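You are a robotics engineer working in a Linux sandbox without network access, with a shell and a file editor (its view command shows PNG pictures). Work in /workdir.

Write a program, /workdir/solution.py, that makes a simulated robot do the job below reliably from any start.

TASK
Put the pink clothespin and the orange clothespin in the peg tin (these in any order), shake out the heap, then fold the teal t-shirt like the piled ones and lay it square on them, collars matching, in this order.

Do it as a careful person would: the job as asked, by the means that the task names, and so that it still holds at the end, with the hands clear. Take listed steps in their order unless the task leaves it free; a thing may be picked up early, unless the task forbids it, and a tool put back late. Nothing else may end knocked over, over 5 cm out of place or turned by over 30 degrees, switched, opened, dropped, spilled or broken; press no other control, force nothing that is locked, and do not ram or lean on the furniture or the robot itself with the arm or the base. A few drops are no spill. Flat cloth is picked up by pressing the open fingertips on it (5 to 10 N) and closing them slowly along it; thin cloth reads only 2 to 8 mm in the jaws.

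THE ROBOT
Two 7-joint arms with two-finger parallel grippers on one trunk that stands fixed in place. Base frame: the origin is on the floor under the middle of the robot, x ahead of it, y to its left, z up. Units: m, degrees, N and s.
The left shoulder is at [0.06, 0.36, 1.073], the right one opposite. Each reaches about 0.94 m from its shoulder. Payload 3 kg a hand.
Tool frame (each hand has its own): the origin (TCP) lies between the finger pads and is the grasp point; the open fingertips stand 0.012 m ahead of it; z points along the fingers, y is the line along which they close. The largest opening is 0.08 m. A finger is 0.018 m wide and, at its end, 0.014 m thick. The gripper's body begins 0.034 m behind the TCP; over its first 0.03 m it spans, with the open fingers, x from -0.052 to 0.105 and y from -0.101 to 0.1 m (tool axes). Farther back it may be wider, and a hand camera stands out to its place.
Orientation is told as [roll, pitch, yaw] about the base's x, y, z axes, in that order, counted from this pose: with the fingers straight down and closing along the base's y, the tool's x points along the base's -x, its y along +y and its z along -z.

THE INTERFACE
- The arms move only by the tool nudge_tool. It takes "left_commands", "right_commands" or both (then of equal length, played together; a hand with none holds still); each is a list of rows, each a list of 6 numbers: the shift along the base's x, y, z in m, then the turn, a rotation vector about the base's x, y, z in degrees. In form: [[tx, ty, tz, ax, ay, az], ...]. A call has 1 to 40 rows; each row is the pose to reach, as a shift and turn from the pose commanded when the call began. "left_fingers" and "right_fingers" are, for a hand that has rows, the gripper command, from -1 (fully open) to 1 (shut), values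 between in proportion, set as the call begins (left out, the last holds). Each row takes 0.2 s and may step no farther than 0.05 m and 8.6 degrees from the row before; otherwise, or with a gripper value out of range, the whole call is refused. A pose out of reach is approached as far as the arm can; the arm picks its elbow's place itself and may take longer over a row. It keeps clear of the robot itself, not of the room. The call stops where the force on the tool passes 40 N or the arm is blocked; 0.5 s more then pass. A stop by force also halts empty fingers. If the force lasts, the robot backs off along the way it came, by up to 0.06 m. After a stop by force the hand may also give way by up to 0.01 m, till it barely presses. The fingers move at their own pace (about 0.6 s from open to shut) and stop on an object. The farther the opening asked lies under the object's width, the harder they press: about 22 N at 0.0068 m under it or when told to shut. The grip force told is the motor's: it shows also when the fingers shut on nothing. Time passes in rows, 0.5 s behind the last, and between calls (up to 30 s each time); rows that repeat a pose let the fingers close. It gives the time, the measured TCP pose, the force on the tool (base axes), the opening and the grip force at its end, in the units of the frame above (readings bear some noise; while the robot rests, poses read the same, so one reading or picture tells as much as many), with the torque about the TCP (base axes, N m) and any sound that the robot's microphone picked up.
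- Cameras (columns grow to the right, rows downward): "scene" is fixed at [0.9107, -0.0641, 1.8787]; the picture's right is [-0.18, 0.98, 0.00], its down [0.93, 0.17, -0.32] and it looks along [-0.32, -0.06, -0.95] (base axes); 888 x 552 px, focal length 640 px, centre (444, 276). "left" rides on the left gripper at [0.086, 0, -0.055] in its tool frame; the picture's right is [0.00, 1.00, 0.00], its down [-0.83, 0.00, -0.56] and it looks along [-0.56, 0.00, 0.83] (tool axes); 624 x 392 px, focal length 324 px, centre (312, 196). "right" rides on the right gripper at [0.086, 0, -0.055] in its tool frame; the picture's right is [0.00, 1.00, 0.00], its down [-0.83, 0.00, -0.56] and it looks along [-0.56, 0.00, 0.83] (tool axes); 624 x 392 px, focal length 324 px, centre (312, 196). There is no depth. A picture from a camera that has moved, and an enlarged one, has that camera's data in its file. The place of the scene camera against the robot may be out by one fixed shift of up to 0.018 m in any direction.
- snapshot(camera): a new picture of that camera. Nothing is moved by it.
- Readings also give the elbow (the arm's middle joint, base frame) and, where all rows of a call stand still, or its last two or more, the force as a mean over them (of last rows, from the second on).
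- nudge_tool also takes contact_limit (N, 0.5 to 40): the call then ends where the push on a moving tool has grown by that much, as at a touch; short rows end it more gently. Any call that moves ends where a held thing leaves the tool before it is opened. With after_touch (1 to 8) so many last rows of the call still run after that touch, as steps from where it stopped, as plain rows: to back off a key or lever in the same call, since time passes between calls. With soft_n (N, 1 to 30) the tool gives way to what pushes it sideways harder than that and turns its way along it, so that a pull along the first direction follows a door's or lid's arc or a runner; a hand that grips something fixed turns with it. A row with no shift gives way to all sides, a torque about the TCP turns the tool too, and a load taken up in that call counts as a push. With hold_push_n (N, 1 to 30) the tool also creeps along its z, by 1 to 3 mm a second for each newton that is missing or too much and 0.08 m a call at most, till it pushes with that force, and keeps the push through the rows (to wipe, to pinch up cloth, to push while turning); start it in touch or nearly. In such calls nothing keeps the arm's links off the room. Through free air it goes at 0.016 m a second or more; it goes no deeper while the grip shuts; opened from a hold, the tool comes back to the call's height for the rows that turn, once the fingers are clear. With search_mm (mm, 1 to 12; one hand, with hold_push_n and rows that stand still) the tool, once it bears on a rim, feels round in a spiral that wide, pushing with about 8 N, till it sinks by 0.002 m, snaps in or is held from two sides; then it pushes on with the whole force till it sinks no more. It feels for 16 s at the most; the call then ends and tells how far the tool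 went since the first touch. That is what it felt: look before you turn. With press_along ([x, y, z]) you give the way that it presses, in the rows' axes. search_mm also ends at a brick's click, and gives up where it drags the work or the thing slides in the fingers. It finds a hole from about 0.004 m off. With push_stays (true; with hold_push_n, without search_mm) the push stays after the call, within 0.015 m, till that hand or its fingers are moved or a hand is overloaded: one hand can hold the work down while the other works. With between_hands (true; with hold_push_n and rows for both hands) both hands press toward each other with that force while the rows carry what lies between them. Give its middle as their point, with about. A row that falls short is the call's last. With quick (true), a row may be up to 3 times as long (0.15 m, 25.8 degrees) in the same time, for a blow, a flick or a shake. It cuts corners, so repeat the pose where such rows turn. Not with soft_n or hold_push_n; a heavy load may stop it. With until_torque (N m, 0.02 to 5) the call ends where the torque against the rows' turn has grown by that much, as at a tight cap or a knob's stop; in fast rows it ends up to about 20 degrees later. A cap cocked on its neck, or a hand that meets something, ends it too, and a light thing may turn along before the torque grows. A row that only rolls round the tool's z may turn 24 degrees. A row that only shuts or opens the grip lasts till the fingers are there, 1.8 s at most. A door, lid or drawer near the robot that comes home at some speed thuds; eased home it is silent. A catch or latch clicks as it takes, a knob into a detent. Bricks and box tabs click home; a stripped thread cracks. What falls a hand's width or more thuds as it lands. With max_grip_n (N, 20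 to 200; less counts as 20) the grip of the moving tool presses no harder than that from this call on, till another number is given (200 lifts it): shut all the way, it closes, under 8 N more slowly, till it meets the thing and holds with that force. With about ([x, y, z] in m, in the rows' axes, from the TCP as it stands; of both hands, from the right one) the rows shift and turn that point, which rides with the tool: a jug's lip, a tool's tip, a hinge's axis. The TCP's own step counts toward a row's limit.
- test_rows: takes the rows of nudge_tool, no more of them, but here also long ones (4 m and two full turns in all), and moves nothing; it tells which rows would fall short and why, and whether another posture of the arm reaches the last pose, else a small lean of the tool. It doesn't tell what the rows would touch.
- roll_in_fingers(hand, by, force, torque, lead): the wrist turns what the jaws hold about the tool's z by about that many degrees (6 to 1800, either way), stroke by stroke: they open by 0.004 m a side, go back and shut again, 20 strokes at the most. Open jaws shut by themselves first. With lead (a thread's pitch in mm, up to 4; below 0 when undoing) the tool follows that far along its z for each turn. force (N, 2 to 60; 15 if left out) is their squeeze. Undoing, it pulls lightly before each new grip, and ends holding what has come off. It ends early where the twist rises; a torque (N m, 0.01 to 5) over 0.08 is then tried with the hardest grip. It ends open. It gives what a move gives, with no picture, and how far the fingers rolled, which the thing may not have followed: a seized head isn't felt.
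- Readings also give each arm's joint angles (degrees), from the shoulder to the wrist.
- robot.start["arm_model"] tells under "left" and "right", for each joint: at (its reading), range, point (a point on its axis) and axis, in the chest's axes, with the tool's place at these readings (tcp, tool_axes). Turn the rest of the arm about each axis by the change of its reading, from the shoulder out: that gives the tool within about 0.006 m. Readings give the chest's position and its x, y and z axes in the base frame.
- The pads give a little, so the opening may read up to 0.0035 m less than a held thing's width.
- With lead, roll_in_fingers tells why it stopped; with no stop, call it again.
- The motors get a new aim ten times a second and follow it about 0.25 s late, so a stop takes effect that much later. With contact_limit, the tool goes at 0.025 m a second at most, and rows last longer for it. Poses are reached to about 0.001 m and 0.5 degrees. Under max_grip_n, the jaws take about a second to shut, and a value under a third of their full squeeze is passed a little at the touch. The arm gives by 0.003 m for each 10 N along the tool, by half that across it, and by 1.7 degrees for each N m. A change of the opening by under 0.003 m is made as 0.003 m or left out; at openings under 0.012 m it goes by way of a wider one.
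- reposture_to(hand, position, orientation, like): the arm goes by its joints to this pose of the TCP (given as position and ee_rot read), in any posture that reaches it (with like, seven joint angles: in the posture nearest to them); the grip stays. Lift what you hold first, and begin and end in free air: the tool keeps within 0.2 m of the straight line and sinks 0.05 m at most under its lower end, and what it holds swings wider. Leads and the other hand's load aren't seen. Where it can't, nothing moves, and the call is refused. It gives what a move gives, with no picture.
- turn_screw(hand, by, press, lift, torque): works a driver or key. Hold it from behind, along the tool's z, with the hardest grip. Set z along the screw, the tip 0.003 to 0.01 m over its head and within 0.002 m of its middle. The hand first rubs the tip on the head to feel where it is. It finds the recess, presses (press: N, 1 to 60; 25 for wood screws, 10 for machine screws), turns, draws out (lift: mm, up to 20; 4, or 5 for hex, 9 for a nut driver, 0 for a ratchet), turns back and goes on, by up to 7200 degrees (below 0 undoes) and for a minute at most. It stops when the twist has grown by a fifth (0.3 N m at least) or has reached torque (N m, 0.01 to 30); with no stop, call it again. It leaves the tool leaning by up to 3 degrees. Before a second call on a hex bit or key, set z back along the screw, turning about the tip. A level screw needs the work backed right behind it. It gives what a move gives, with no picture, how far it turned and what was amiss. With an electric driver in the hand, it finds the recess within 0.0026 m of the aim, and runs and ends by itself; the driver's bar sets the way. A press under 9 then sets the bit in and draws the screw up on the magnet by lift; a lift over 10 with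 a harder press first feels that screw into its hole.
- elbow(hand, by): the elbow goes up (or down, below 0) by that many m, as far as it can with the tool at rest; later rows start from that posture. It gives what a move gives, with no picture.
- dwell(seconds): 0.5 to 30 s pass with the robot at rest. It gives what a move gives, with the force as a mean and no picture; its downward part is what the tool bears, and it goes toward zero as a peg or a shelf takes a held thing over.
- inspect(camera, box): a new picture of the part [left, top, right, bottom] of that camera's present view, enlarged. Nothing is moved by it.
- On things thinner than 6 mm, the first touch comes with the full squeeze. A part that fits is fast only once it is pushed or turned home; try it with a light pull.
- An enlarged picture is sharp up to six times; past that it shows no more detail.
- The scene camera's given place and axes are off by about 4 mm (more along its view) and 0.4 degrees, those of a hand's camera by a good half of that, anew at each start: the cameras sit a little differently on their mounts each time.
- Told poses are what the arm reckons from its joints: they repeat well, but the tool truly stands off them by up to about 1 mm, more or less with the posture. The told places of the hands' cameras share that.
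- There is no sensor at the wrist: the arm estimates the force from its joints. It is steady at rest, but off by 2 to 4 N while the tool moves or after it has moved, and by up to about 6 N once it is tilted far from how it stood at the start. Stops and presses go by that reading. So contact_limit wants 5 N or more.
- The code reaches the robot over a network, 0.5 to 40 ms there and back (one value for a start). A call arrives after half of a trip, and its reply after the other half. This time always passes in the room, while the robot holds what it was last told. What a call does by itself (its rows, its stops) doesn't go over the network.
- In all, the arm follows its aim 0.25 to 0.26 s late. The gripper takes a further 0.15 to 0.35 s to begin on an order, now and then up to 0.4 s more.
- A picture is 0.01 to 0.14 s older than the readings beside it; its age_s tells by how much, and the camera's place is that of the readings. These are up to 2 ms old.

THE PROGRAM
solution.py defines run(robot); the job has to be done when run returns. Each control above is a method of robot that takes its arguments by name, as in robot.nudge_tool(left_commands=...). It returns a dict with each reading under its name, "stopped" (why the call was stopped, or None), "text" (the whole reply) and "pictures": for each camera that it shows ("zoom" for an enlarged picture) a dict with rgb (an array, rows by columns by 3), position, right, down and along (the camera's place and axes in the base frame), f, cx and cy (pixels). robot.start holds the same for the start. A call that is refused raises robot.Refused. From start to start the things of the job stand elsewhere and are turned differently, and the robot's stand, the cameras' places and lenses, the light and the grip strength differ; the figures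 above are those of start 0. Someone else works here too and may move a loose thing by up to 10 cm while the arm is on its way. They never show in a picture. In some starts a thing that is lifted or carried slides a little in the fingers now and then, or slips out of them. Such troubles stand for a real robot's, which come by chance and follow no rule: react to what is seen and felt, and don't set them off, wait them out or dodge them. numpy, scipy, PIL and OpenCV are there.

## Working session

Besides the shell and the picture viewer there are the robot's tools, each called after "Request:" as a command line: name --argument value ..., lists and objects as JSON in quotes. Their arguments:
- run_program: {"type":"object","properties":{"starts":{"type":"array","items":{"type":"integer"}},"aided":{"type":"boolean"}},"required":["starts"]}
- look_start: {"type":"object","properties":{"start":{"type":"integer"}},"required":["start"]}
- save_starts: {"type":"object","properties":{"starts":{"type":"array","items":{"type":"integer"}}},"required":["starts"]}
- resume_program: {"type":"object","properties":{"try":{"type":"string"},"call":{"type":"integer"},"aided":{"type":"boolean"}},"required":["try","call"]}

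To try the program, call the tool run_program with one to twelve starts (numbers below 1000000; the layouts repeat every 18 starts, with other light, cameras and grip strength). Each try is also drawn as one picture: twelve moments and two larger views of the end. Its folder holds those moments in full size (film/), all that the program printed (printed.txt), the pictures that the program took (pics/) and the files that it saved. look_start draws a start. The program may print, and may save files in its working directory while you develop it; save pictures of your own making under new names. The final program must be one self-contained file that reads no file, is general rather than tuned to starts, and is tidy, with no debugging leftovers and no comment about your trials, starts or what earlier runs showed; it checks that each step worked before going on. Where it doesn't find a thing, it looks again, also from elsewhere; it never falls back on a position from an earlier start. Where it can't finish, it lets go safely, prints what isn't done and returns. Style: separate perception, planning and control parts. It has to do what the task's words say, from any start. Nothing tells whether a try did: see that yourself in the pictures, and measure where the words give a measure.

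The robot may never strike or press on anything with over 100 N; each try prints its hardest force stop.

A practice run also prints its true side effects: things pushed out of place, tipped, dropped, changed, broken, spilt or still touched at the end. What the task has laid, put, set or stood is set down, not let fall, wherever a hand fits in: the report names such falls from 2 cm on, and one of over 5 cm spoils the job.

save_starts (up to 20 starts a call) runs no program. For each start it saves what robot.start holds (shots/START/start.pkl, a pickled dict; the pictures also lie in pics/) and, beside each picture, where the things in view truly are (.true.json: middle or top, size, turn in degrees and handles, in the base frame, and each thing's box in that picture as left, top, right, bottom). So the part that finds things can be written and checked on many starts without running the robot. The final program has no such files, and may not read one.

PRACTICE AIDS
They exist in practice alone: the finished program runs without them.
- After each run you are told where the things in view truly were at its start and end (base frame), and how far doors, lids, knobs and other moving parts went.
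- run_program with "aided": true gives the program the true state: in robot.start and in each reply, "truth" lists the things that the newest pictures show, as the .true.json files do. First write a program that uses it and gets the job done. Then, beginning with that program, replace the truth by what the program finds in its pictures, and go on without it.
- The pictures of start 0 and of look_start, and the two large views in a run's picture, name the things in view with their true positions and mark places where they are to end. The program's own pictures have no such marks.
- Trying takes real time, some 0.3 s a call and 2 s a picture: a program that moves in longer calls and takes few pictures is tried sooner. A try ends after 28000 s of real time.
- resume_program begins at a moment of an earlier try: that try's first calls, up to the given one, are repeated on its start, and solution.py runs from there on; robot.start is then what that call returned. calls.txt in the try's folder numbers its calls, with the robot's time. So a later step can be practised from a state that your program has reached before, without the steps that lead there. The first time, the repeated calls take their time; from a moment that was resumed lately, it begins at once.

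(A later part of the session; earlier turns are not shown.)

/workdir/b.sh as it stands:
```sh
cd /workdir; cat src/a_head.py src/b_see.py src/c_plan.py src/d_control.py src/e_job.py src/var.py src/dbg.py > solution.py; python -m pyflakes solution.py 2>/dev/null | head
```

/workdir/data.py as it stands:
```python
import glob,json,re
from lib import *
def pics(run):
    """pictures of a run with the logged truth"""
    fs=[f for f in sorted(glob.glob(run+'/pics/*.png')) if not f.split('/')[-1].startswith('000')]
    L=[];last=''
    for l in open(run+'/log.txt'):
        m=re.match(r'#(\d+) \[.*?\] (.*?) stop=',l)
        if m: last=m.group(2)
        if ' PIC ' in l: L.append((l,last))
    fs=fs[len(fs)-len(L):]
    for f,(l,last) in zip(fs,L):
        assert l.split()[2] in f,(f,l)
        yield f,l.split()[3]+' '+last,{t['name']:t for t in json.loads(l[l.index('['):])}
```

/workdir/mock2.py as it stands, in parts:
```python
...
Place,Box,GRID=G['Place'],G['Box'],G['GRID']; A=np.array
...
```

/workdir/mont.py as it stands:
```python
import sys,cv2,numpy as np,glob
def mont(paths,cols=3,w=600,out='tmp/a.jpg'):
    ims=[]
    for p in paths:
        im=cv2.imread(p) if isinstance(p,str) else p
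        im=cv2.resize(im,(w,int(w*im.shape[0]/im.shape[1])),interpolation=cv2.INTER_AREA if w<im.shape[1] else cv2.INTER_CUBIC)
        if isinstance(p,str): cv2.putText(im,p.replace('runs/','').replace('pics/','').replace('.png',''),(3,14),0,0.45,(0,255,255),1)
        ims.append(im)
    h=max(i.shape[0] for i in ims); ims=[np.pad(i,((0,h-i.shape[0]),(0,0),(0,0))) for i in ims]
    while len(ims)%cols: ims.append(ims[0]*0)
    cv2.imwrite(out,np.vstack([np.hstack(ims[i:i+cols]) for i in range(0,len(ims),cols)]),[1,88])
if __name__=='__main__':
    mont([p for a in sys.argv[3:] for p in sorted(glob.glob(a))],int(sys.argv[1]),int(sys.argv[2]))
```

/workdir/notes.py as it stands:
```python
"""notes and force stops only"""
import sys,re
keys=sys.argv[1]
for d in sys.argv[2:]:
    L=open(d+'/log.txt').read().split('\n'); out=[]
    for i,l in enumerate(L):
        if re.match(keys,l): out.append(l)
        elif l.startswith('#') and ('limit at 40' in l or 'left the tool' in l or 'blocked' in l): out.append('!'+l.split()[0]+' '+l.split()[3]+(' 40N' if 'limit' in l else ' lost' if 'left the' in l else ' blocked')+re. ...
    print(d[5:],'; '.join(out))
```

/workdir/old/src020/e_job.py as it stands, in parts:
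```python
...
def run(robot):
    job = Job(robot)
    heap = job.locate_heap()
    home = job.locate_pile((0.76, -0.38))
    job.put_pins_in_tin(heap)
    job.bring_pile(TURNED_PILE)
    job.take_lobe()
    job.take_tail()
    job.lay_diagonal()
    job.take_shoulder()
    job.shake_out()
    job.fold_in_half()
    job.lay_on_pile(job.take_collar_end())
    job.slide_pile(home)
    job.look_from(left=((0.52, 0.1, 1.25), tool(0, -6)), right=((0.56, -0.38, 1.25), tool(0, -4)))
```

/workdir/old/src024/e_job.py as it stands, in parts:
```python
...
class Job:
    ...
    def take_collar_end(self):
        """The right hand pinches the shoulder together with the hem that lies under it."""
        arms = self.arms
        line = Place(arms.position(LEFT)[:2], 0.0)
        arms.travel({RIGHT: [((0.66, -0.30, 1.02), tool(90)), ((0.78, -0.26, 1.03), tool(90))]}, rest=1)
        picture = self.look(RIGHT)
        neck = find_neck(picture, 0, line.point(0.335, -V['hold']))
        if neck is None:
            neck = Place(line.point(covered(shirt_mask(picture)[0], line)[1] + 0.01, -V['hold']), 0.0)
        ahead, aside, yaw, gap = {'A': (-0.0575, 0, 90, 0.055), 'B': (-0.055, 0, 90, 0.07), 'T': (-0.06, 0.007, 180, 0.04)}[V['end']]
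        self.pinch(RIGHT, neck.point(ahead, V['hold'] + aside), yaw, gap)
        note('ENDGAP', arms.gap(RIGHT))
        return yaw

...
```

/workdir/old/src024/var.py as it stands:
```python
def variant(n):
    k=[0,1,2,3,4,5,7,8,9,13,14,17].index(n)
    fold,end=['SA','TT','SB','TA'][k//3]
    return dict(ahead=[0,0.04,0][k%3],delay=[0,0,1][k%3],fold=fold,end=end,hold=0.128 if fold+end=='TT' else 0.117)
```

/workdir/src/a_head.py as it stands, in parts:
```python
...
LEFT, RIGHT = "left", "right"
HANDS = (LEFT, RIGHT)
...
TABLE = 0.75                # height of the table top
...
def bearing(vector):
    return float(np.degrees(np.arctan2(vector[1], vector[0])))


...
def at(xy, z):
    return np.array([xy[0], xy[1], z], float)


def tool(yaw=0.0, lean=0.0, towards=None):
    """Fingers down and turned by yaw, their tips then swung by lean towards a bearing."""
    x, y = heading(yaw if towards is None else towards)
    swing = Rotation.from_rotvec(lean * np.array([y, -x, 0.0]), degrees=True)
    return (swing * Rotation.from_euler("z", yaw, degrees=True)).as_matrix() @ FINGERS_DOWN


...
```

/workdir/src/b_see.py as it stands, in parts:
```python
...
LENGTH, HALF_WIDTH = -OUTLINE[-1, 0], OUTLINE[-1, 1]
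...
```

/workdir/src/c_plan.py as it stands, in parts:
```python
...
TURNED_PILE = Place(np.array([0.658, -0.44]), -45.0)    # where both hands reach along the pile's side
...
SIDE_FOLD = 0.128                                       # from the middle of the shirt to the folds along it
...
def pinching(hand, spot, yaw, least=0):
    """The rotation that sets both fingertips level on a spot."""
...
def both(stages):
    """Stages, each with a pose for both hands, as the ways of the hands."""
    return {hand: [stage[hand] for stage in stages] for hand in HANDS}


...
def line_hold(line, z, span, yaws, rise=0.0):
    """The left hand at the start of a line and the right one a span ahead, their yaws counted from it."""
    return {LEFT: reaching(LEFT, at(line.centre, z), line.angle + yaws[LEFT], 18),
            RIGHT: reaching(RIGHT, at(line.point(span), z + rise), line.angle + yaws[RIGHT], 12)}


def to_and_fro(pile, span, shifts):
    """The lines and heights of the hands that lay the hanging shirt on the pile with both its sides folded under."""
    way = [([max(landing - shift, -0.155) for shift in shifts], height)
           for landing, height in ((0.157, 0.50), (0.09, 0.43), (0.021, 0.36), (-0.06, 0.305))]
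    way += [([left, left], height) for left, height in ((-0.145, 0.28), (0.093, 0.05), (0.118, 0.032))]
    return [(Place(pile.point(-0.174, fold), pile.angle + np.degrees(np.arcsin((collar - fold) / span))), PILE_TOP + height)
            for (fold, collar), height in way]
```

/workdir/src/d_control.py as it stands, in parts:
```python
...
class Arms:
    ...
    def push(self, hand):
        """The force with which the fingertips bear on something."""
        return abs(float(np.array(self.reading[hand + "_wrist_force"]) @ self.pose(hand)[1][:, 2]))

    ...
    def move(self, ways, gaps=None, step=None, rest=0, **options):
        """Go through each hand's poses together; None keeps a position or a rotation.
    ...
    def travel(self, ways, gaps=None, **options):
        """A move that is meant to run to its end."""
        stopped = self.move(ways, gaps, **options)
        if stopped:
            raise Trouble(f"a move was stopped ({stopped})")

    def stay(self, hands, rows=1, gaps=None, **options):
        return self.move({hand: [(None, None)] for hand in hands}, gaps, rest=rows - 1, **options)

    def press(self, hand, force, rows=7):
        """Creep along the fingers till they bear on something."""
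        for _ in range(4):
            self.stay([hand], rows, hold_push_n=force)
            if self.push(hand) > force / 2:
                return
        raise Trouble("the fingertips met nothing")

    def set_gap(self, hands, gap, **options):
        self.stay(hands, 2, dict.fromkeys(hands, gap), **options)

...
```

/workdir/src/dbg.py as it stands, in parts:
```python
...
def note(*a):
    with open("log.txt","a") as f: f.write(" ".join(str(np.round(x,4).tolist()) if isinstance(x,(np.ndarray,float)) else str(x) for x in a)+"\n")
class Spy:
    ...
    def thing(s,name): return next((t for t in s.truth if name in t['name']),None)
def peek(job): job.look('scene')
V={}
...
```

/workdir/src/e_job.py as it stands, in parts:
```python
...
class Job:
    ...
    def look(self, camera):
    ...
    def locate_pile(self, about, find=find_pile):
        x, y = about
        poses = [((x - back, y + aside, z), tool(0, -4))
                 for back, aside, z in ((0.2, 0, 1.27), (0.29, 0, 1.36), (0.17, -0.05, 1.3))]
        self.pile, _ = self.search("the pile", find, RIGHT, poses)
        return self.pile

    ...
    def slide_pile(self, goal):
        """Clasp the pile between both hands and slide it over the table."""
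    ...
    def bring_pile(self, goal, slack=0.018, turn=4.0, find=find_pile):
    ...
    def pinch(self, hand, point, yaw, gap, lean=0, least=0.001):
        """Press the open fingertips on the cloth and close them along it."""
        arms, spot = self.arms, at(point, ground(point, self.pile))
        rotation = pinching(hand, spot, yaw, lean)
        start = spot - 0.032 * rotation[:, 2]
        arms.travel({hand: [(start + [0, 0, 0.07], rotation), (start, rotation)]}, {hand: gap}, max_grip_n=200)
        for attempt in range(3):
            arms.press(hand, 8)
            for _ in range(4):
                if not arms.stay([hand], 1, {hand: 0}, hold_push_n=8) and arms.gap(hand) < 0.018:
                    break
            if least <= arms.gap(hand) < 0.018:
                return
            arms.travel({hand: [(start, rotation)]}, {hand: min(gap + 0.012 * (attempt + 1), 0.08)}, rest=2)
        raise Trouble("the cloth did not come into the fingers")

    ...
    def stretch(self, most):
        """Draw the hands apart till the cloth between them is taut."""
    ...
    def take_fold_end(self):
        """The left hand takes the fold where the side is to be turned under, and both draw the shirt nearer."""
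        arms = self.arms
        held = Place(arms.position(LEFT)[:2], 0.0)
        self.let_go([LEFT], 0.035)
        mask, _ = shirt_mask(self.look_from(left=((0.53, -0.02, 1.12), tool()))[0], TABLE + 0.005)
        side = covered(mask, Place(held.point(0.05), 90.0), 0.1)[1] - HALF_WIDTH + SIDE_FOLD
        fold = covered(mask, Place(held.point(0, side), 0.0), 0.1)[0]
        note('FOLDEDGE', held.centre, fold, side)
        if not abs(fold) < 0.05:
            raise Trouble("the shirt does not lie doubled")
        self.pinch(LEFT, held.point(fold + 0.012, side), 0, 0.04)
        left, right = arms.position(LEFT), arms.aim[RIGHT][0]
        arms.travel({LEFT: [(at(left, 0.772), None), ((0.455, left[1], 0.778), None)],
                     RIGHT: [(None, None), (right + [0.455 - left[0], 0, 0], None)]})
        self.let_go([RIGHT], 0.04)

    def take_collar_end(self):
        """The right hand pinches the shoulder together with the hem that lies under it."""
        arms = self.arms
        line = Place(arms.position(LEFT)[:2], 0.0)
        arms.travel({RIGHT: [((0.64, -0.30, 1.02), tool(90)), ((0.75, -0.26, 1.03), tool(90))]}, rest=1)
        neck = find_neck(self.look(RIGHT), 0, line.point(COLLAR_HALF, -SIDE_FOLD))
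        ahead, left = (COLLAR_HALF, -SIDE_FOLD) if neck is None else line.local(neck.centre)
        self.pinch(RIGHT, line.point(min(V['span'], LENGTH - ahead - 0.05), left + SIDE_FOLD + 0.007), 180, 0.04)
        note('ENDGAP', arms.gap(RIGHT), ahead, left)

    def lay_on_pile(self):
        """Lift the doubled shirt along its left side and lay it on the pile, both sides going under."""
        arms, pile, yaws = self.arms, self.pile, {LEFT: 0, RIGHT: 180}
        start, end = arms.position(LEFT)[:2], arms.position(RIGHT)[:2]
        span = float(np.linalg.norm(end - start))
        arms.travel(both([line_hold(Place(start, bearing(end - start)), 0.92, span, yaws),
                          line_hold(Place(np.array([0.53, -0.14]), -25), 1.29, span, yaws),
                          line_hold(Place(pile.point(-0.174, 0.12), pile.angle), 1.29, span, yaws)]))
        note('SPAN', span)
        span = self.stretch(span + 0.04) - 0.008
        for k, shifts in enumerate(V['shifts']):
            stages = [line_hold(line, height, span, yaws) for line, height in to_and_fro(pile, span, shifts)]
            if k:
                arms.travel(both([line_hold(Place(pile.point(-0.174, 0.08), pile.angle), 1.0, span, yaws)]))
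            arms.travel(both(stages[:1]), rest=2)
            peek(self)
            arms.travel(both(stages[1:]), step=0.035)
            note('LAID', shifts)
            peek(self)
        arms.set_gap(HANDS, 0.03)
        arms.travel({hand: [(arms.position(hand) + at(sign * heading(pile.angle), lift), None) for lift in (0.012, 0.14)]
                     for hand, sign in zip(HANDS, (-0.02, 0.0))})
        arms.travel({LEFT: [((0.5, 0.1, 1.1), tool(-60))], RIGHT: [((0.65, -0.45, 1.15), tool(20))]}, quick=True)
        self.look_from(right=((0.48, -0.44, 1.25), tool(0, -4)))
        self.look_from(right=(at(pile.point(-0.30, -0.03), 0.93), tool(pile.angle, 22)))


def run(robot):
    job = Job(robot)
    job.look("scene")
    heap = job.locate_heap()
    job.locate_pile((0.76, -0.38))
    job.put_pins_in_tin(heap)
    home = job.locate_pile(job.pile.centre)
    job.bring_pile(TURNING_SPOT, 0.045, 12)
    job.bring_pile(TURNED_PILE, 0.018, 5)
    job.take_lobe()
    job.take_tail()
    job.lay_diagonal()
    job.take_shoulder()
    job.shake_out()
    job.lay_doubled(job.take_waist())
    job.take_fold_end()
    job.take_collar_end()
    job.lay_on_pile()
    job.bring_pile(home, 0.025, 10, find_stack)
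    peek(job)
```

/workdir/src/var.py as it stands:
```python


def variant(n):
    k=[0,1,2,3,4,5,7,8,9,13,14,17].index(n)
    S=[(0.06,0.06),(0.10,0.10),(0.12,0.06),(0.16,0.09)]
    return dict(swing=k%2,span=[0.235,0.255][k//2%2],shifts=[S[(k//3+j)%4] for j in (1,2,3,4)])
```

```bash
cd /workdir && cp -r src old/src025 && python3 - <<'E'
import re
p='src/e_job.py'; s=open(p).read()
s=s.replace("""                if not arms.stay([hand], 1, {hand: 0}, hold_push_n=8) and arms.gap(hand) < 0.018:
""","""                if not arms.stay([hand], 4, {hand: 0}) and arms.gap(hand) < 0.018:
""")
s=s.replace("job.bring_pile(TURNED_PILE, 0.018, 5)","job.bring_pile(TURNED_PILE, 0.024, 7)")
s=s.replace("""        arms.travel({LEFT: [(at(left, 0.772), None), ((0.455, left[1], 0.778), None)],
                     RIGHT: [(None, None), (right + [0.455 - left[0], 0, 0], None)]})
""","""        arms.travel({LEFT: [(at(left, 0.772), None), ((0.51, left[1], 0.778), None)],
                     RIGHT: [(None, None), (right + [0.51 - left[0], 0, 0], None)]})
""")
s=s.replace("""((0.75, -0.26, 1.03), tool(90))]}, rest=1)""","""((0.78, -0.26, 1.03), tool(90))]}, rest=1)""")
s=s.replace("""        self.pinch(RIGHT, line.point(min(V['span'], LENGTH - ahead - 0.05), left + SIDE_FOLD + 0.007), 180, 0.04)
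""","""        study(self, line.point(min(V['span'], LENGTH - ahead - 0.05), left + SIDE_FOLD + 0.007))
""")
a=s.index("        arms.travel(both([line_hold(Place(start, bearing(end - start)), 0.92, span, yaws),")
b=s.index("        arms.set_gap(HANDS, 0.03)\n")
s=s[:a]+"""        arms.travel(both([line_hold(Place(start, bearing(end - start)), 0.92, span - 0.008, yaws),
                          line_hold(Place(np.array([0.53, -0.14]), -25), 1.29, span - 0.008, yaws),
                          line_hold(Place(pile.point(-0.174, 0.12), pile.angle), 1.29, span - 0.008, yaws)]))
        note('SPAN', span)
        span = self.stretch(span + 0.04) - 0.008
        stages = [line_hold(line, height, span, yaws) for line, height in to_and_fro(pile, span, V['shifts'])]
        arms.travel(both(stages[:1]), rest=2)
        peek(self)
        arms.travel(both(stages[1:]), step=0.035)
        peek(self)
"""+s[b:]
s=s.replace("    job.bring_pile(home, 0.025, 10, find_stack)\n","    job.slide_pile(home)\n    job.locate_pile(home.centre, find_stack)\n    note('BACK', job.pile.centre - home.centre, job.pile.angle - home.angle)\n")
open(p,'w').write(s)
open('src/var.py','w').write('''
def variant(n):
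    k=[0,1,2,3,4,5,7,8,9,13,14,17].index(n)
    T=['drag','wide','hard','soft','twice','steps']
    if k>=6: T=['drag','steps','twice','soft','hard','wide']
    return dict(swing=k%2,span=0.245,shifts=(0.10,0.10),tests=T[k%6:]+T[:k%6])

def study(job, point):
    arms=job.arms; robot=arms.robot
    def corner():
        job.look(RIGHT); t=robot.thing('teal')
        return np.array(t['own_corners'][0]) if t else np.zeros(3)
    def shut(**k): arms.stay([RIGHT], 7, {RIGHT: 0}, max_grip_n=100, **k)
    for n,kind in enumerate(V['tests']):
        gap={'wide':0.075,'twice':0.04,'steps':0.04}.get(kind,0.05)
        spot=at(point,TABLE); rotation=pinching(RIGHT,spot,180); start=spot-0.026*rotation[:,2]
        arms.travel({RIGHT: [(start+[0,0,0.07],rotation),(start,rotation)][n>0:]},{RIGHT:gap},max_grip_n=200)
        arms.press(RIGHT,8)
        c0=corner(); shift=np.zeros(3); mid=None
        if kind=='hard': arms.move({RIGHT:[(arms.aim[RIGHT][0]-[0,0,0.008],None)]})
        if kind=='soft': arms.move({RIGHT:[(arms.aim[RIGHT][0]+[0,0,0.003],None)]})
        f0=arms.push(RIGHT)
        if kind=='drag':
            shift=np.array([-0.10,0,0])
            arms.move({h:[(arms.aim[h][0]+shift,None)] for h in HANDS},{RIGHT:0},step=0.0126,max_grip_n=100)
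            point=point+shift[:2]; start=start+shift
        elif kind=='steps':
            for g in (0.035,0.03,0.025,0.02,0.015): arms.stay([RIGHT],1,{RIGHT:g})
            shut()
        elif kind=='twice':
            shut(); mid=arms.gap(RIGHT)
            p=arms.aim[RIGHT][0]
            arms.move({RIGHT:[(p+[0,0,0.014],None)]}); arms.set_gap([RIGHT],0.05,max_grip_n=200)
            arms.move({RIGHT:[(p,None)]}); shut()
        else: shut()
        if arms.gap(RIGHT)>0.012: shut()
        c1=corner(); moved=c1-c0-shift
        note('TEST',kind,'gap',arms.gap(RIGHT),mid or '','F',round(f0),round(arms.push(RIGHT)),'moved',moved.round(3),'hem',(c0[:2]-point+shift[:2]).round(3))
        if (arms.gap(RIGHT)>=0.0055 and moved[1]<-0.007) or n==len(V['tests'])-1: break
        arms.stay([RIGHT],4,{RIGHT:gap+0.005},max_grip_n=200)
        arms.move({RIGHT:[(start,rotation)]})
    arms.stay([RIGHT],1,max_grip_n=200)
''')
E
sh b.sh && sed -i 's/if h+._fingers. in a: s.gap\[h\]=max(0.012 if .pick_pin. in st else 0.0065/&/' mock2.py && python3 mock2.py 0 2>&1 | tail -30
```

```text
{'swing': 0, 'span': 0.245, 'shifts': (0.1, 0.1), 'tests': ['drag', 'wide', 'hard', 'soft', 'twice', 'steps']}
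call 55 slide_pile:798 bring_pile:804 right short 0.000 dq 37 [ 0.417 -0.461  0.93 ] [ 21. -22. -43. 162. -18.  34. -50.]
call 57 slide_pile:792 bring_pile:804 right short 0.000 dq 36 [ 0.425 -0.453  0.792] [  31.   17.  -35.  155.   63.   16. -110.]
call 61 slide_pile:798 bring_pile:804 right short 0.000 dq 38 [ 0.453 -0.496  0.93 ] [ 34. -17. -58. 154. -15.  34. -55.]
call 86 shake_out:896 run:1012 right short 0.000 dq 40 [ 0.74  -0.461  0.95 ] [  33.   35.  -46.  105.   38.   40. -122.]
call 90 look_from:647 take_waist:907 left short 0.000 dq 46 [ 0.5  -0.02  1.27] [ 86.   8. -50.  82.   6.  93.  37.]
call 90 look_from:647 take_waist:907 right short 0.000 dq 44 [ 0.46 -0.42  1.27] [ 100.   46. -136.  114.   31.  101.  -40.]
  repost left [ 30.  -1.   0. 146. -15.  18.  29.] (np.float64(0.454), np.int64(1), np.int64(0))
  repost right [  -4.   58.   25.   66.  -37.   44. -145.] (np.float64(0.41), np.int64(4), np.int64(1))
   clearance press:579 pinch:820 (np.float64(0.187), np.int64(2), np.int64(1))
   clearance pinch:822 take_waist:920 (np.float64(0.187), np.int64(2), np.int64(1))
   clearance press:579 study:1038 (np.float64(0.185), np.int64(2), np.int64(1))
   clearance lay_on_pile:989 run:1016 (np.float64(0.186), np.int64(2), np.int64(1))
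time 262.8999999999999 {'put_pins_in_tin': 2, 'slide_pile': 59, 'take_lobe': 82, 'take_tail': 100, 'lay_diagonal': 108, 'take_shoulder': 118, 'shake_out': 125, 'take_waist': 137, 'lay_doubled': 157, 'take_fold_end': 169, 'take_collar_end': 181, 'lay_on_pile': 233}
```

```bash
cd /workdir && sed -i 's/shift=np.array(\[-0.10,0,0\])/shift=np.array([-0.075,0,0])/' src/var.py && sed -i 's/((0.51, left\[1\]/((0.52, left[1]/; s/\[0.51 - left\[0\]/[0.52 - left[0]/' src/e_job.py && sh b.sh && python3 mock2.py 4 2>&1 | tail -4
```

```text
   clearance press:579 study:1038 (np.float64(0.177), np.int64(2), np.int64(1))
   clearance study:1045 take_collar_end:973 (np.float64(0.187), np.int64(2), np.int64(1))
   clearance lay_on_pile:989 run:1016 (np.float64(0.186), np.int64(2), np.int64(1))
time 255.4999999999999 {'put_pins_in_tin': 2, 'slide_pile': 56, 'take_lobe': 79, 'take_tail': 93, 'lay_diagonal': 100, 'take_shoulder': 111, 'shake_out': 118, 'take_waist': 130, 'lay_doubled': 150, 'take_fold_end': 162, 'take_collar_end': 174, 'lay_on_pile': 226}
```

Request:
run_program --starts '[0,1,2,3,4,5,7,8,9,13,14,17]' --aided true

```text
start 0: the program ran to its end; ended at 306 s after 187 calls; force stops 0; side effects: none; picture: runs/026_start0/film.png
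truly, at the start (base frame, m): pink clothespin middle [0.677, -0.593, 0.758], turned -98.0 degrees; peg tin inside top [0.658, 0.321, 0.754], turned -101.0 degrees; orange clothespin middle [0.78, -0.57, 0.758], turned -90.0 degrees; teal t-shirt middle [0.724, 0.005, 0.791], its own corners (two of the hem, then the upper outer ends) [[0.629, -0.008, 0.759], [0.732, 0.027, 0.751], [0.638, -0.102, 0.758], [0.649, 0.069, 0.751]], the middle of its top edge [0.83, -0.029, 0.754], 12% lying open; folded beige t-shirt middle [0.765, -0.399, 0.779], turned -87.0 degrees
truly, at the end (base frame, m): pink clothespin middle [0.656, 0.338, 0.762], turned -99.0 degrees; peg tin inside top [0.658, 0.321, 0.754], turned -101.0 degrees; orange clothespin middle [0.653, 0.298, 0.762], turned -96.0 degrees; teal t-shirt middle [0.748, -0.406, 0.801], its own corners (two of the hem, then the upper outer ends) [[0.879, -0.352, 0.791], [0.891, -0.435, 0.791], [0.814, -0.391, 0.79], [0.784, -0.453, 0.8]], the middle of its top edge [0.929, -0.371, 0.791], 29% lying open; folded beige t-shirt middle [0.761, -0.398, 0.779], turned -86.0 degrees; folded grey t-shirt middle [0.763, -0.393, 0.759], turned -86.0 degrees
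{'swing': 0, 'span': 0.245, 'shifts': (0.1, 0.1), 'tests': ['drag', 'wide', 'hard', 'soft', 'twice', 'steps']}

start 1: the program ran to its end; ended at 313 s after 183 calls; force stops 1, the hardest at 40 N; side effects: none; picture: runs/026_start1/film.png
truly, at the start (base frame, m): pink clothespin middle [0.633, -0.588, 0.758], turned -103.0 degrees; peg tin inside top [0.631, 0.297, 0.754], turned -87.0 degrees; orange clothespin middle [0.757, -0.592, 0.758], turned -94.0 degrees; teal t-shirt middle [0.724, 0.005, 0.791], its own corners (two of the hem, then the upper outer ends) [[0.629, -0.008, 0.759], [0.732, 0.027, 0.751], [0.638, -0.102, 0.758], [0.649, 0.069, 0.751]], the middle of its top edge [0.83, -0.029, 0.754], 12% lying open; peg tin middle [0.631, 0.297, 0.767], turned -87.0 degrees; folded beige t-shirt middle [0.765, -0.399, 0.779], turned -87.0 degrees
truly, at the end (base frame, m): pink clothespin middle [0.628, 0.273, 0.762], turned -85.0 degrees; peg tin inside top [0.631, 0.297, 0.754], turned -87.0 degrees; orange clothespin middle [0.628, 0.316, 0.762], turned -86.0 degrees; teal t-shirt middle [0.764, -0.398, 0.802], its own corners (two of the hem, then the upper outer ends) [[0.838, -0.381, 0.802], [0.921, -0.477, 0.803], [0.834, -0.375, 0.79], [0.835, -0.444, 0.8]], the middle of its top edge [0.928, -0.365, 0.794], 29% lying open; folded beige t-shirt middle [0.744, -0.401, 0.779], turned -85.0 degrees; folded grey t-shirt middle [0.749, -0.397, 0.759], turned -86.0 degrees
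truly, parts that move: brown carton back bottom flap turns from 90 (shut) to 0 (open) degrees: 0 at the start, 0 to 0 on the way, 0 at the end
{'swing': 1, 'span': 0.245, 'shifts': (0.1, 0.1), 'tests': ['wide', 'hard', 'soft', 'twice', 'steps', 'drag']}

start 2: the program ran to its end; ended at 306 s after 184 calls; force stops 0; side effects: none; picture: runs/026_start2/film.png
truly, at the start (base frame, m): pink clothespin middle [0.65, -0.58, 0.758], turned -80.0 degrees; peg tin inside top [0.659, 0.321, 0.754], turned -98.0 degrees; orange clothespin middle [0.763, -0.578, 0.758], turned -90.0 degrees; teal t-shirt middle [0.736, -0.025, 0.791], its own corners (two of the hem, then the upper outer ends) [[0.831, -0.012, 0.759], [0.728, -0.047, 0.751], [0.822, 0.082, 0.758], [0.811, -0.089, 0.751]], the middle of its top edge [0.63, 0.009, 0.754], 12% lying open; peg tin middle [0.659, 0.321, 0.767], turned -98.0 degrees
truly, at the end (base frame, m): pink clothespin middle [0.657, 0.344, 0.762], turned -99.0 degrees; peg tin inside top [0.659, 0.321, 0.754], turned -98.0 degrees; orange clothespin middle [0.654, 0.302, 0.762], turned -100.0 degrees; teal t-shirt middle [0.769, -0.404, 0.806], its own corners (two of the hem, then the upper outer ends) [[0.885, -0.348, 0.793], [0.904, -0.419, 0.791], [0.809, -0.391, 0.79], [0.812, -0.432, 0.809]], the middle of its top edge [0.937, -0.377, 0.791], 28% lying open; folded beige t-shirt middle [0.764, -0.399, 0.779], turned -86.0 degrees; folded grey t-shirt middle [0.763, -0.393, 0.759], turned -86.0 degrees
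{'swing': 0, 'span': 0.245, 'shifts': (0.1, 0.1), 'tests': ['hard', 'soft', 'twice', 'steps', 'drag', 'wide']}

start 3: the program ran to its end; ended at 300 s after 182 calls; force stops 1, the hardest at 40 N; side effects: none; picture: runs/026_start3/film.png
truly, at the start (base frame, m): pink clothespin middle [0.632, -0.586, 0.758], turned -86.0 degrees; peg tin inside top [0.659, 0.318, 0.754], turned -68.0 degrees; orange clothespin middle [0.747, -0.575, 0.758], turned -91.0 degrees; teal t-shirt middle [0.724, 0.005, 0.791], its own corners (two of the hem, then the upper outer ends) [[0.629, -0.008, 0.759], [0.732, 0.027, 0.751], [0.638, -0.102, 0.758], [0.649, 0.069, 0.751]], the middle of its top edge [0.83, -0.029, 0.754], 12% lying open; folded beige t-shirt middle [0.765, -0.399, 0.779], turned -87.0 degrees; folded grey t-shirt middle [0.77, -0.405, 0.759], turned -90.0 degrees; peg tin middle [0.659, 0.318, 0.767], turned -68.0 degrees
truly, at the end (base frame, m): pink clothespin middle [0.662, 0.299, 0.762], turned -70.0 degrees; peg tin inside top [0.659, 0.318, 0.754], turned -68.0 degrees; orange clothespin middle [0.646, 0.339, 0.762], turned -67.0 degrees; teal t-shirt middle [0.729, -0.423, 0.802], its own corners (two of the hem, then the upper outer ends) [[0.899, -0.392, 0.791], [0.832, -0.448, 0.791], [0.8, -0.403, 0.79], [0.753, -0.468, 0.801]], the middle of its top edge [0.917, -0.461, 0.793], 29% lying open; folded beige t-shirt middle [0.731, -0.423, 0.779], turned -105.0 degrees; folded grey t-shirt middle [0.73, -0.421, 0.759], turned -105.0 degrees
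{'swing': 1, 'span': 0.245, 'shifts': (0.1, 0.1), 'tests': ['soft', 'twice', 'steps', 'drag', 'wide', 'hard']}

start 4: the program ran to its end; ended at 334 s after 191 calls; force stops 0; side effects: none; picture: runs/026_start4/film.png
truly, at the start (base frame, m): pink clothespin middle [0.643, -0.592, 0.758], turned -82.0 degrees; peg tin inside top [0.682, 0.314, 0.754], turned -106.0 degrees; orange clothespin middle [0.74, -0.591, 0.758], turned -93.0 degrees; teal t-shirt middle [0.736, -0.025, 0.791], its own corners (two of the hem, then the upper outer ends) [[0.831, -0.012, 0.759], [0.728, -0.047, 0.751], [0.822, 0.082, 0.758], [0.811, -0.089, 0.751]], the middle of its top edge [0.63, 0.009, 0.754], 12% lying open; folded beige t-shirt middle [0.76, -0.366, 0.779], turned -88.0 degrees; folded grey t-shirt middle [0.766, -0.373, 0.759], turned -91.0 degrees
truly, at the end (base frame, m): pink clothespin middle [0.683, 0.331, 0.762], turned -104.0 degrees; peg tin inside top [0.682, 0.314, 0.754], turned -106.0 degrees; orange clothespin middle [0.676, 0.289, 0.762], turned -104.0 degrees; teal t-shirt middle [0.779, -0.366, 0.802], its own corners (two of the hem, then the upper outer ends) [[0.913, -0.302, 0.791], [0.91, -0.383, 0.79], [0.841, -0.345, 0.79], [0.825, -0.408, 0.807]], the middle of its top edge [0.96, -0.326, 0.786], 29% lying open; folded beige t-shirt middle [0.769, -0.365, 0.779], turned -86.0 degrees; folded grey t-shirt middle [0.775, -0.36, 0.759], turned -87.0 degrees
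truly, parts that move: brown carton back bottom flap turns from 90 (shut) to 0 (open) degrees: 0 at the start, 0 to 0 on the way, 0 at the end
{'swing': 0, 'span': 0.245, 'shifts': (0.1, 0.1), 'tests': ['twice', 'steps', 'drag', 'wide', 'hard', 'soft']}

start 5: the program ran to its end; ended at 316 s after 198 calls; force stops 0; side effects: none; picture: runs/026_start5/film.png
truly, at the start (base frame, m): pink clothespin middle [0.664, -0.587, 0.758], turned -85.0 degrees; peg tin inside top [0.679, 0.298, 0.754], turned -84.0 degrees; orange clothespin middle [0.772, -0.595, 0.758], turned -84.0 degrees; teal t-shirt middle [0.736, -0.025, 0.791], its own corners (two of the hem, then the upper outer ends) [[0.831, -0.012, 0.759], [0.728, -0.047, 0.751], [0.822, 0.082, 0.758], [0.811, -0.089, 0.751]], the middle of its top edge [0.63, 0.009, 0.754], 12% lying open; folded beige t-shirt middle [0.765, -0.399, 0.779], turned -87.0 degrees; folded grey t-shirt middle [0.77, -0.405, 0.759], turned -90.0 degrees; peg tin middle [0.679, 0.298, 0.767], turned -84.0 degrees
truly, at the end (base frame, m): pink clothespin middle [0.675, 0.277, 0.762], turned -86.0 degrees; peg tin inside top [0.679, 0.298, 0.754], turned -84.0 degrees; orange clothespin middle [0.675, 0.318, 0.762], turned -86.0 degrees; teal t-shirt middle [0.776, -0.398, 0.802], its own corners (two of the hem, then the upper outer ends) [[0.902, -0.345, 0.791], [0.925, -0.407, 0.798], [0.846, -0.354, 0.79], [0.815, -0.438, 0.805]], the middle of its top edge [0.959, -0.363, 0.782], 28% lying open; folded beige t-shirt middle [0.763, -0.396, 0.779], turned -85.0 degrees; folded grey t-shirt middle [0.77, -0.389, 0.759], turned -85.0 degrees
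{'swing': 1, 'span': 0.245, 'shifts': (0.1, 0.1), 'tests': ['steps', 'drag', 'wide', 'hard', 'soft', 'twice']}

start 7: the program ran to its end; ended at 300 s after 175 calls; force stops 0; side effects: none; picture: runs/026_start7/film.png
truly, at the start (base frame, m): pink clothespin middle [0.642, -0.59, 0.758], turned -80.0 degrees; peg tin inside top [0.639, 0.294, 0.754], turned -74.0 degrees; orange clothespin middle [0.75, -0.579, 0.758], turned -81.0 degrees; teal t-shirt middle [0.724, 0.005, 0.791], its own corners (two of the hem, then the upper outer ends) [[0.629, -0.008, 0.759], [0.732, 0.027, 0.751], [0.638, -0.102, 0.758], [0.649, 0.069, 0.751]], the middle of its top edge [0.83, -0.029, 0.754], 12% lying open; folded beige t-shirt middle [0.762, -0.393, 0.779], turned -88.0 degrees; folded grey t-shirt middle [0.769, -0.4, 0.759], turned -91.0 degrees
truly, at the end (base frame, m): pink clothespin middle [0.639, 0.275, 0.762], turned -76.0 degrees; peg tin inside top [0.639, 0.294, 0.754], turned -74.0 degrees; orange clothespin middle [0.631, 0.315, 0.762], turned -76.0 degrees; teal t-shirt middle [0.776, -0.394, 0.805], its own corners (two of the hem, then the upper outer ends) [[0.881, -0.33, 0.801], [0.855, -0.361, 0.791], [0.804, -0.389, 0.79], [0.851, -0.415, 0.807]], the middle of its top edge [0.968, -0.381, 0.789], 30% lying open; folded beige t-shirt middle [0.773, -0.386, 0.779], turned -85.0 degrees; folded grey t-shirt middle [0.779, -0.385, 0.759], turned -86.0 degrees
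{'swing': 0, 'span': 0.245, 'shifts': (0.1, 0.1), 'tests': ['drag', 'steps', 'twice', 'soft', 'hard', 'wide']}

start 8: the program ran to its end; ended at 362 s after 212 calls; force stops 1, the hardest at 40 N; side effects: none; picture: runs/026_start8/film.png
truly, at the start (base frame, m): pink clothespin middle [0.657, -0.573, 0.758], turned -93.0 degrees; peg tin inside top [0.678, 0.317, 0.754], turned -120.0 degrees; orange clothespin middle [0.774, -0.589, 0.758], turned -88.0 degrees; teal t-shirt middle [0.736, -0.025, 0.791], its own corners (two of the hem, then the upper outer ends) [[0.831, -0.012, 0.759], [0.728, -0.047, 0.751], [0.822, 0.082, 0.758], [0.811, -0.089, 0.751]], the middle of its top edge [0.63, 0.009, 0.754], 12% lying open; peg tin middle [0.678, 0.317, 0.767], turned -120.0 degrees
truly, at the end (base frame, m): pink clothespin middle [0.682, 0.338, 0.762], turned -118.0 degrees; peg tin inside top [0.678, 0.317, 0.754], turned -120.0 degrees; orange clothespin middle [0.669, 0.296, 0.762], turned -120.0 degrees; teal t-shirt middle [0.742, -0.4, 0.801], its own corners (two of the hem, then the upper outer ends) [[0.898, -0.322, 0.796], [0.871, -0.404, 0.79], [0.79, -0.364, 0.79], [0.791, -0.437, 0.799]], the middle of its top edge [0.921, -0.356, 0.794], 28% lying open; folded beige t-shirt middle [0.752, -0.394, 0.779], turned -85.0 degrees; folded grey t-shirt middle [0.751, -0.391, 0.759], turned -86.0 degrees
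{'swing': 1, 'span': 0.245, 'shifts': (0.1, 0.1), 'tests': ['steps', 'twice', 'soft', 'hard', 'wide', 'drag']}
Trying again: the orange pin was missed

start 9: the program ran to its end; ended at 189 s after 121 calls; force stops 1, the hardest at 40 N; side effects: line pile was pushed out of place; picture: runs/026_start9/film.png
truly, at the start (base frame, m): pink clothespin middle [0.673, -0.58, 0.758], turned -90.0 degrees; peg tin inside top [0.645, 0.303, 0.754], turned -101.0 degrees; orange clothespin middle [0.775, -0.579, 0.758], turned -86.0 degrees; teal t-shirt middle [0.724, 0.005, 0.791], its own corners (two of the hem, then the upper outer ends) [[0.629, -0.008, 0.759], [0.732, 0.027, 0.751], [0.638, -0.102, 0.758], [0.649, 0.069, 0.751]], the middle of its top edge [0.83, -0.029, 0.754], 12% lying open; folded beige t-shirt middle [0.753, -0.388, 0.779], turned -87.0 degrees; folded grey t-shirt middle [0.758, -0.393, 0.759], turned -90.0 degrees
truly, at the end (base frame, m): pink clothespin middle [0.645, 0.323, 0.762], turned -101.0 degrees; peg tin inside top [0.645, 0.303, 0.754], turned -101.0 degrees; orange clothespin middle [0.64, 0.282, 0.762], turned -100.0 degrees; teal t-shirt middle [0.74, -0.16, 0.764], its own corners (two of the hem, then the upper outer ends) [[0.524, -0.514, 0.793], [0.906, -0.497, 0.76], [0.955, -0.029, 0.751], [0.621, 0.014, 0.751]], the middle of its top edge [0.754, 0.138, 0.752], 79% lying open
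{'swing': 0, 'span': 0.245, 'shifts': (0.1, 0.1), 'tests': ['twice', 'soft', 'hard', 'wide', 'drag', 'steps']}
py", line 1075, in call
    L=getattr(s.r,name)(**k); s.n+=1
           ~~~~~~~~~~~~^^
Refused: it found no way there; nothing moved

start 13: the program ran to its end; ended at 307 s after 190 calls; force stops 1, the hardest at 40 N; side effects: none; picture: runs/026_start13/film.png
truly, at the start (base frame, m): pink clothespin middle [0.658, -0.577, 0.758], turned -90.0 degrees; peg tin inside top [0.657, 0.295, 0.754], turned -120.0 degrees; orange clothespin middle [0.763, -0.59, 0.758], turned -82.0 degrees; teal t-shirt middle [0.736, -0.025, 0.791], its own corners (two of the hem, then the upper outer ends) [[0.831, -0.012, 0.759], [0.728, -0.047, 0.751], [0.822, 0.082, 0.758], [0.811, -0.089, 0.751]], the middle of its top edge [0.63, 0.009, 0.754], 12% lying open; folded beige t-shirt middle [0.765, -0.399, 0.779], turned -87.0 degrees; folded grey t-shirt middle [0.77, -0.405, 0.759], turned -90.0 degrees
truly, at the end (base frame, m): pink clothespin middle [0.664, 0.311, 0.762], turned -122.0 degrees; peg tin inside top [0.657, 0.295, 0.754], turned -120.0 degrees; orange clothespin middle [0.645, 0.275, 0.762], turned -120.0 degrees; teal t-shirt middle [0.745, -0.404, 0.804], its own corners (two of the hem, then the upper outer ends) [[0.902, -0.286, 0.802], [0.842, -0.351, 0.791], [0.801, -0.382, 0.79], [0.787, -0.442, 0.813]], the middle of its top edge [0.931, -0.389, 0.791], 28% lying open; folded beige t-shirt middle [0.751, -0.405, 0.779], turned -86.0 degrees; folded grey t-shirt middle [0.753, -0.4, 0.759], turned -86.0 degrees
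{'swing': 1, 'span': 0.245, 'shifts': (0.1, 0.1), 'tests': ['soft', 'hard', 'wide', 'drag', 'steps', 'twice']}

start 14: the program ran to its end; ended at 359 s after 230 calls; force stops 0; side effects: none; picture: runs/026_start14/film.png
truly, at the start (base frame, m): pink clothespin middle [0.648, -0.595, 0.758], turned -94.0 degrees; peg tin inside top [0.673, 0.291, 0.754], turned -62.0 degrees; orange clothespin middle [0.76, -0.597, 0.758], turned -90.0 degrees; teal t-shirt middle [0.736, -0.025, 0.791], its own corners (two of the hem, then the upper outer ends) [[0.831, -0.012, 0.759], [0.728, -0.047, 0.751], [0.822, 0.082, 0.758], [0.811, -0.089, 0.751]], the middle of its top edge [0.63, 0.009, 0.754], 12% lying open; folded beige t-shirt middle [0.765, -0.399, 0.779], turned -87.0 degrees
truly, at the end (base frame, m): pink clothespin middle [0.679, 0.266, 0.762], turned -59.0 degrees; peg tin inside top [0.673, 0.291, 0.754], turned -62.0 degrees; orange clothespin middle [0.662, 0.298, 0.762], turned -61.0 degrees; teal t-shirt middle [0.724, -0.414, 0.802], its own corners (two of the hem, then the upper outer ends) [[0.861, -0.33, 0.791], [0.838, -0.41, 0.798], [0.775, -0.4, 0.79], [0.781, -0.45, 0.801]], the middle of its top edge [0.908, -0.394, 0.791], 28% lying open; folded beige t-shirt middle [0.742, -0.406, 0.779], turned -86.0 degrees; folded grey t-shirt middle [0.741, -0.399, 0.759], turned -85.0 degrees
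{'swing': 0, 'span': 0.245, 'shifts': (0.1, 0.1), 'tests': ['hard', 'wide', 'drag', 'steps', 'twice', 'soft']}
Trying again: the pink pin was missed

start 17: the program ran to its end; ended at 318 s after 191 calls; force stops 0; side effects: none; picture: runs/026_start17/film.png
truly, at the start (base frame, m): pink clothespin middle [0.649, -0.581, 0.758], turned -94.0 degrees; peg tin inside top [0.642, 0.323, 0.754], turned -105.0 degrees; orange clothespin middle [0.771, -0.591, 0.758], turned -98.0 degrees; teal t-shirt middle [0.736, -0.025, 0.791], its own corners (two of the hem, then the upper outer ends) [[0.831, -0.012, 0.759], [0.728, -0.047, 0.751], [0.822, 0.082, 0.758], [0.811, -0.089, 0.751]], the middle of its top edge [0.63, 0.009, 0.754], 12% lying open; peg tin middle [0.642, 0.323, 0.767], turned -105.0 degrees
truly, at the end (base frame, m): pink clothespin middle [0.643, 0.341, 0.762], turned -103.0 degrees; peg tin inside top [0.642, 0.323, 0.754], turned -105.0 degrees; orange clothespin middle [0.633, 0.299, 0.762], turned -103.0 degrees; teal t-shirt middle [0.767, -0.399, 0.804], its own corners (two of the hem, then the upper outer ends) [[0.906, -0.334, 0.794], [0.872, -0.403, 0.791], [0.819, -0.4, 0.79], [0.832, -0.437, 0.809]], the middle of its top edge [0.954, -0.36, 0.788], 30% lying open; folded beige t-shirt middle [0.759, -0.4, 0.779], turned -86.0 degrees; folded grey t-shirt middle [0.765, -0.396, 0.759], turned -87.0 degrees
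truly, parts that move: brown carton back bottom flap turns from 90 (shut) to 0 (open) degrees: 0 at the start, 0 to 0 on the way, 0 at the end
{'swing': 1, 'span': 0.245, 'shifts': (0.1, 0.1), 'tests': ['wide', 'drag', 'steps', 'twice', 'soft', 'hard']}
```

```bash
cd /workdir; python3 notes.py 'TEST|ENDGAP|BACK|STRETCH|SPAN' runs/026_* | sed 's/; TEST/\n     TEST/g' | cut -c1-330; python3 fin.py '026_*' 'look_from.*lay_on_pile' right 0 0.001 4
```

```text
026_start0 STRETCH 0.7689; STRETCH 0.5851; SPAN 0.34; STRETCH 0.3789
     TEST drag gap 0.0074  F 9 8 moved [0.008, -0.016, 0.001] hem [0.013, 0.105]; ENDGAP 0.0074 0.3235 -0.1454; SPAN 0.2468; STRETCH 0.258; BACK [-0.004, -0.0045] 3.8934
026_start1 !#106 pinch:822 40Nr; STRETCH 0.7633; STRETCH 0.606; SPAN 0.3398; STRETCH 0.3788
     TEST wide gap 0.0068  F 8 9 moved [0.012, -0.029, 0.001] hem [-0.004, 0.153]; ENDGAP 0.0068 0.3413 -0.1662; SPAN 0.2481; STRETCH 0.2679; BACK [-0.0139, -0.0018] 4.4763
026_start13 !#113 pinch:822 40Nr; STRETCH 0.7407; STRETCH 0.5948; SPAN 0.3395; STRETCH 0.3795
     TEST soft gap 0.0076  F 5 4 moved [-0.001, -0.011, -0.001] hem [0.056, 0.046]; ENDGAP 0.0076 0.3261 -0.1294; SPAN 0.2453; STRETCH 0.2711; BACK [-0.0108, -0.0049] 2.8954
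026_start14 STRETCH 0.7581; STRETCH 0.563; SPAN 0.3382; STRETCH 0.3778
     TEST hard gap 0.0065  F 19 19 moved [0.003, -0.024, -0.004] hem [0.038, 0.074]; ENDGAP 0.0065 0.3176 -0.1346; SPAN 0.2475; STRETCH 0.2581; BACK [-0.0298, -0.0063] 3.0131
026_start17 STRETCH 0.7161; STRETCH 0.5694; SPAN 0.3396; STRETCH 0.3788
     TEST wide gap 0.0063  F 9 7 moved [0.0, -0.026, 0.0] hem [0.062, 0.098]; ENDGAP 0.0063 0.3366 -0.1463; SPAN 0.2464; STRETCH 0.2647; BACK [0.0027, 0.0064] 1.7357
026_start2 STRETCH 0.7401; STRETCH 0.5662; SPAN 0.3401; STRETCH 0.378
     TEST hard gap 0.0046  F 16 14 moved [0.01, -0.015, 0.0] hem [0.001, 0.107]
     TEST soft gap 0.0061  F 4 5 moved [0.006, -0.013, 0.0] hem [0.002, 0.103]; ENDGAP 0.0061 0.3145 -0.1464; SPAN 0.245; STRETCH 0.2778; BACK [0.0027, -0.0038] 4.5098
026_start3 STRETCH 0.7559; STRETCH 0.5516; SPAN 0.3382; STRETCH 0.3772
     TEST soft gap 0.0068  F 4 3 moved [-0.003, -0.012, 0.0] hem [0.061, 0.074]; ENDGAP 0.0068 0.3322 -0.1454; SPAN 0.2439; STRETCH 0.2635; !#178 slide_pile:795 40Nr; BACK [-0.0214, -0.0239] -14.544
026_start4 STRETCH 0.7473; STRETCH 0.5815; SPAN 0.3389; STRETCH 0.3787
     TEST twice gap 0.0065 0.0042 F 7 6 moved [0.006, -0.014, 0.001] hem [0.052, 0.094]; ENDGAP 0.0065 0.3281 -0.1445; SPAN 0.2467; STRETCH 0.2699; BACK [0.0145, 0.0013] 4.2626
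026_start5 STRETCH 0.7554; STRETCH 0.5817; SPAN 0.3392; STRETCH 0.3802
     TEST steps gap 0.0057  F 8 7 moved [-0.001, -0.005, 0.0] hem [0.056, 0.094]
     TEST drag gap 0.0084  F 8 7 moved [0.002, -0.014, 0.0] hem [0.056, 0.095]; ENDGAP 0.0084 0.3338 -0.146; SPAN 0.2468; STRETCH 0.2631; BACK [0.0061, 0.002] 3.8705
026_start7 STRETCH 0.7494; STRETCH 0.5983; SPAN 0.3382; STRETCH 0.3778
     TEST drag gap 0.007  F 8 8 moved [0.006, -0.021, 0.001] hem [0.018, 0.083]; ENDGAP 0.007 0.336 -0.128; SPAN 0.2465; STRETCH 0.2786; BACK [0.0182, -0.001] 4.2993
026_start8 !#117 pinch:822 40Nr; STRETCH 0.7433; STRETCH 0.583; SPAN 0.3376; STRETCH 0.3771
     TEST steps gap 0.0053  F 7 8 moved [-0.004, -0.003, 0.002] hem [0.059, 0.082]
     TEST twice gap 0.0073 0.0039 F 9 9 moved [-0.007, -0.013, 0.001] hem [0.059, 0.084]; ENDGAP 0.0073 0.318 -0.1466; SPAN 0.2462; STRETCH 0.2651; BACK [-0.0051, 0.0062] 0.7678
026_start9 !#98 pinch:822 40Nr; STRETCH 0.7482; STRETCH 0.5812
```

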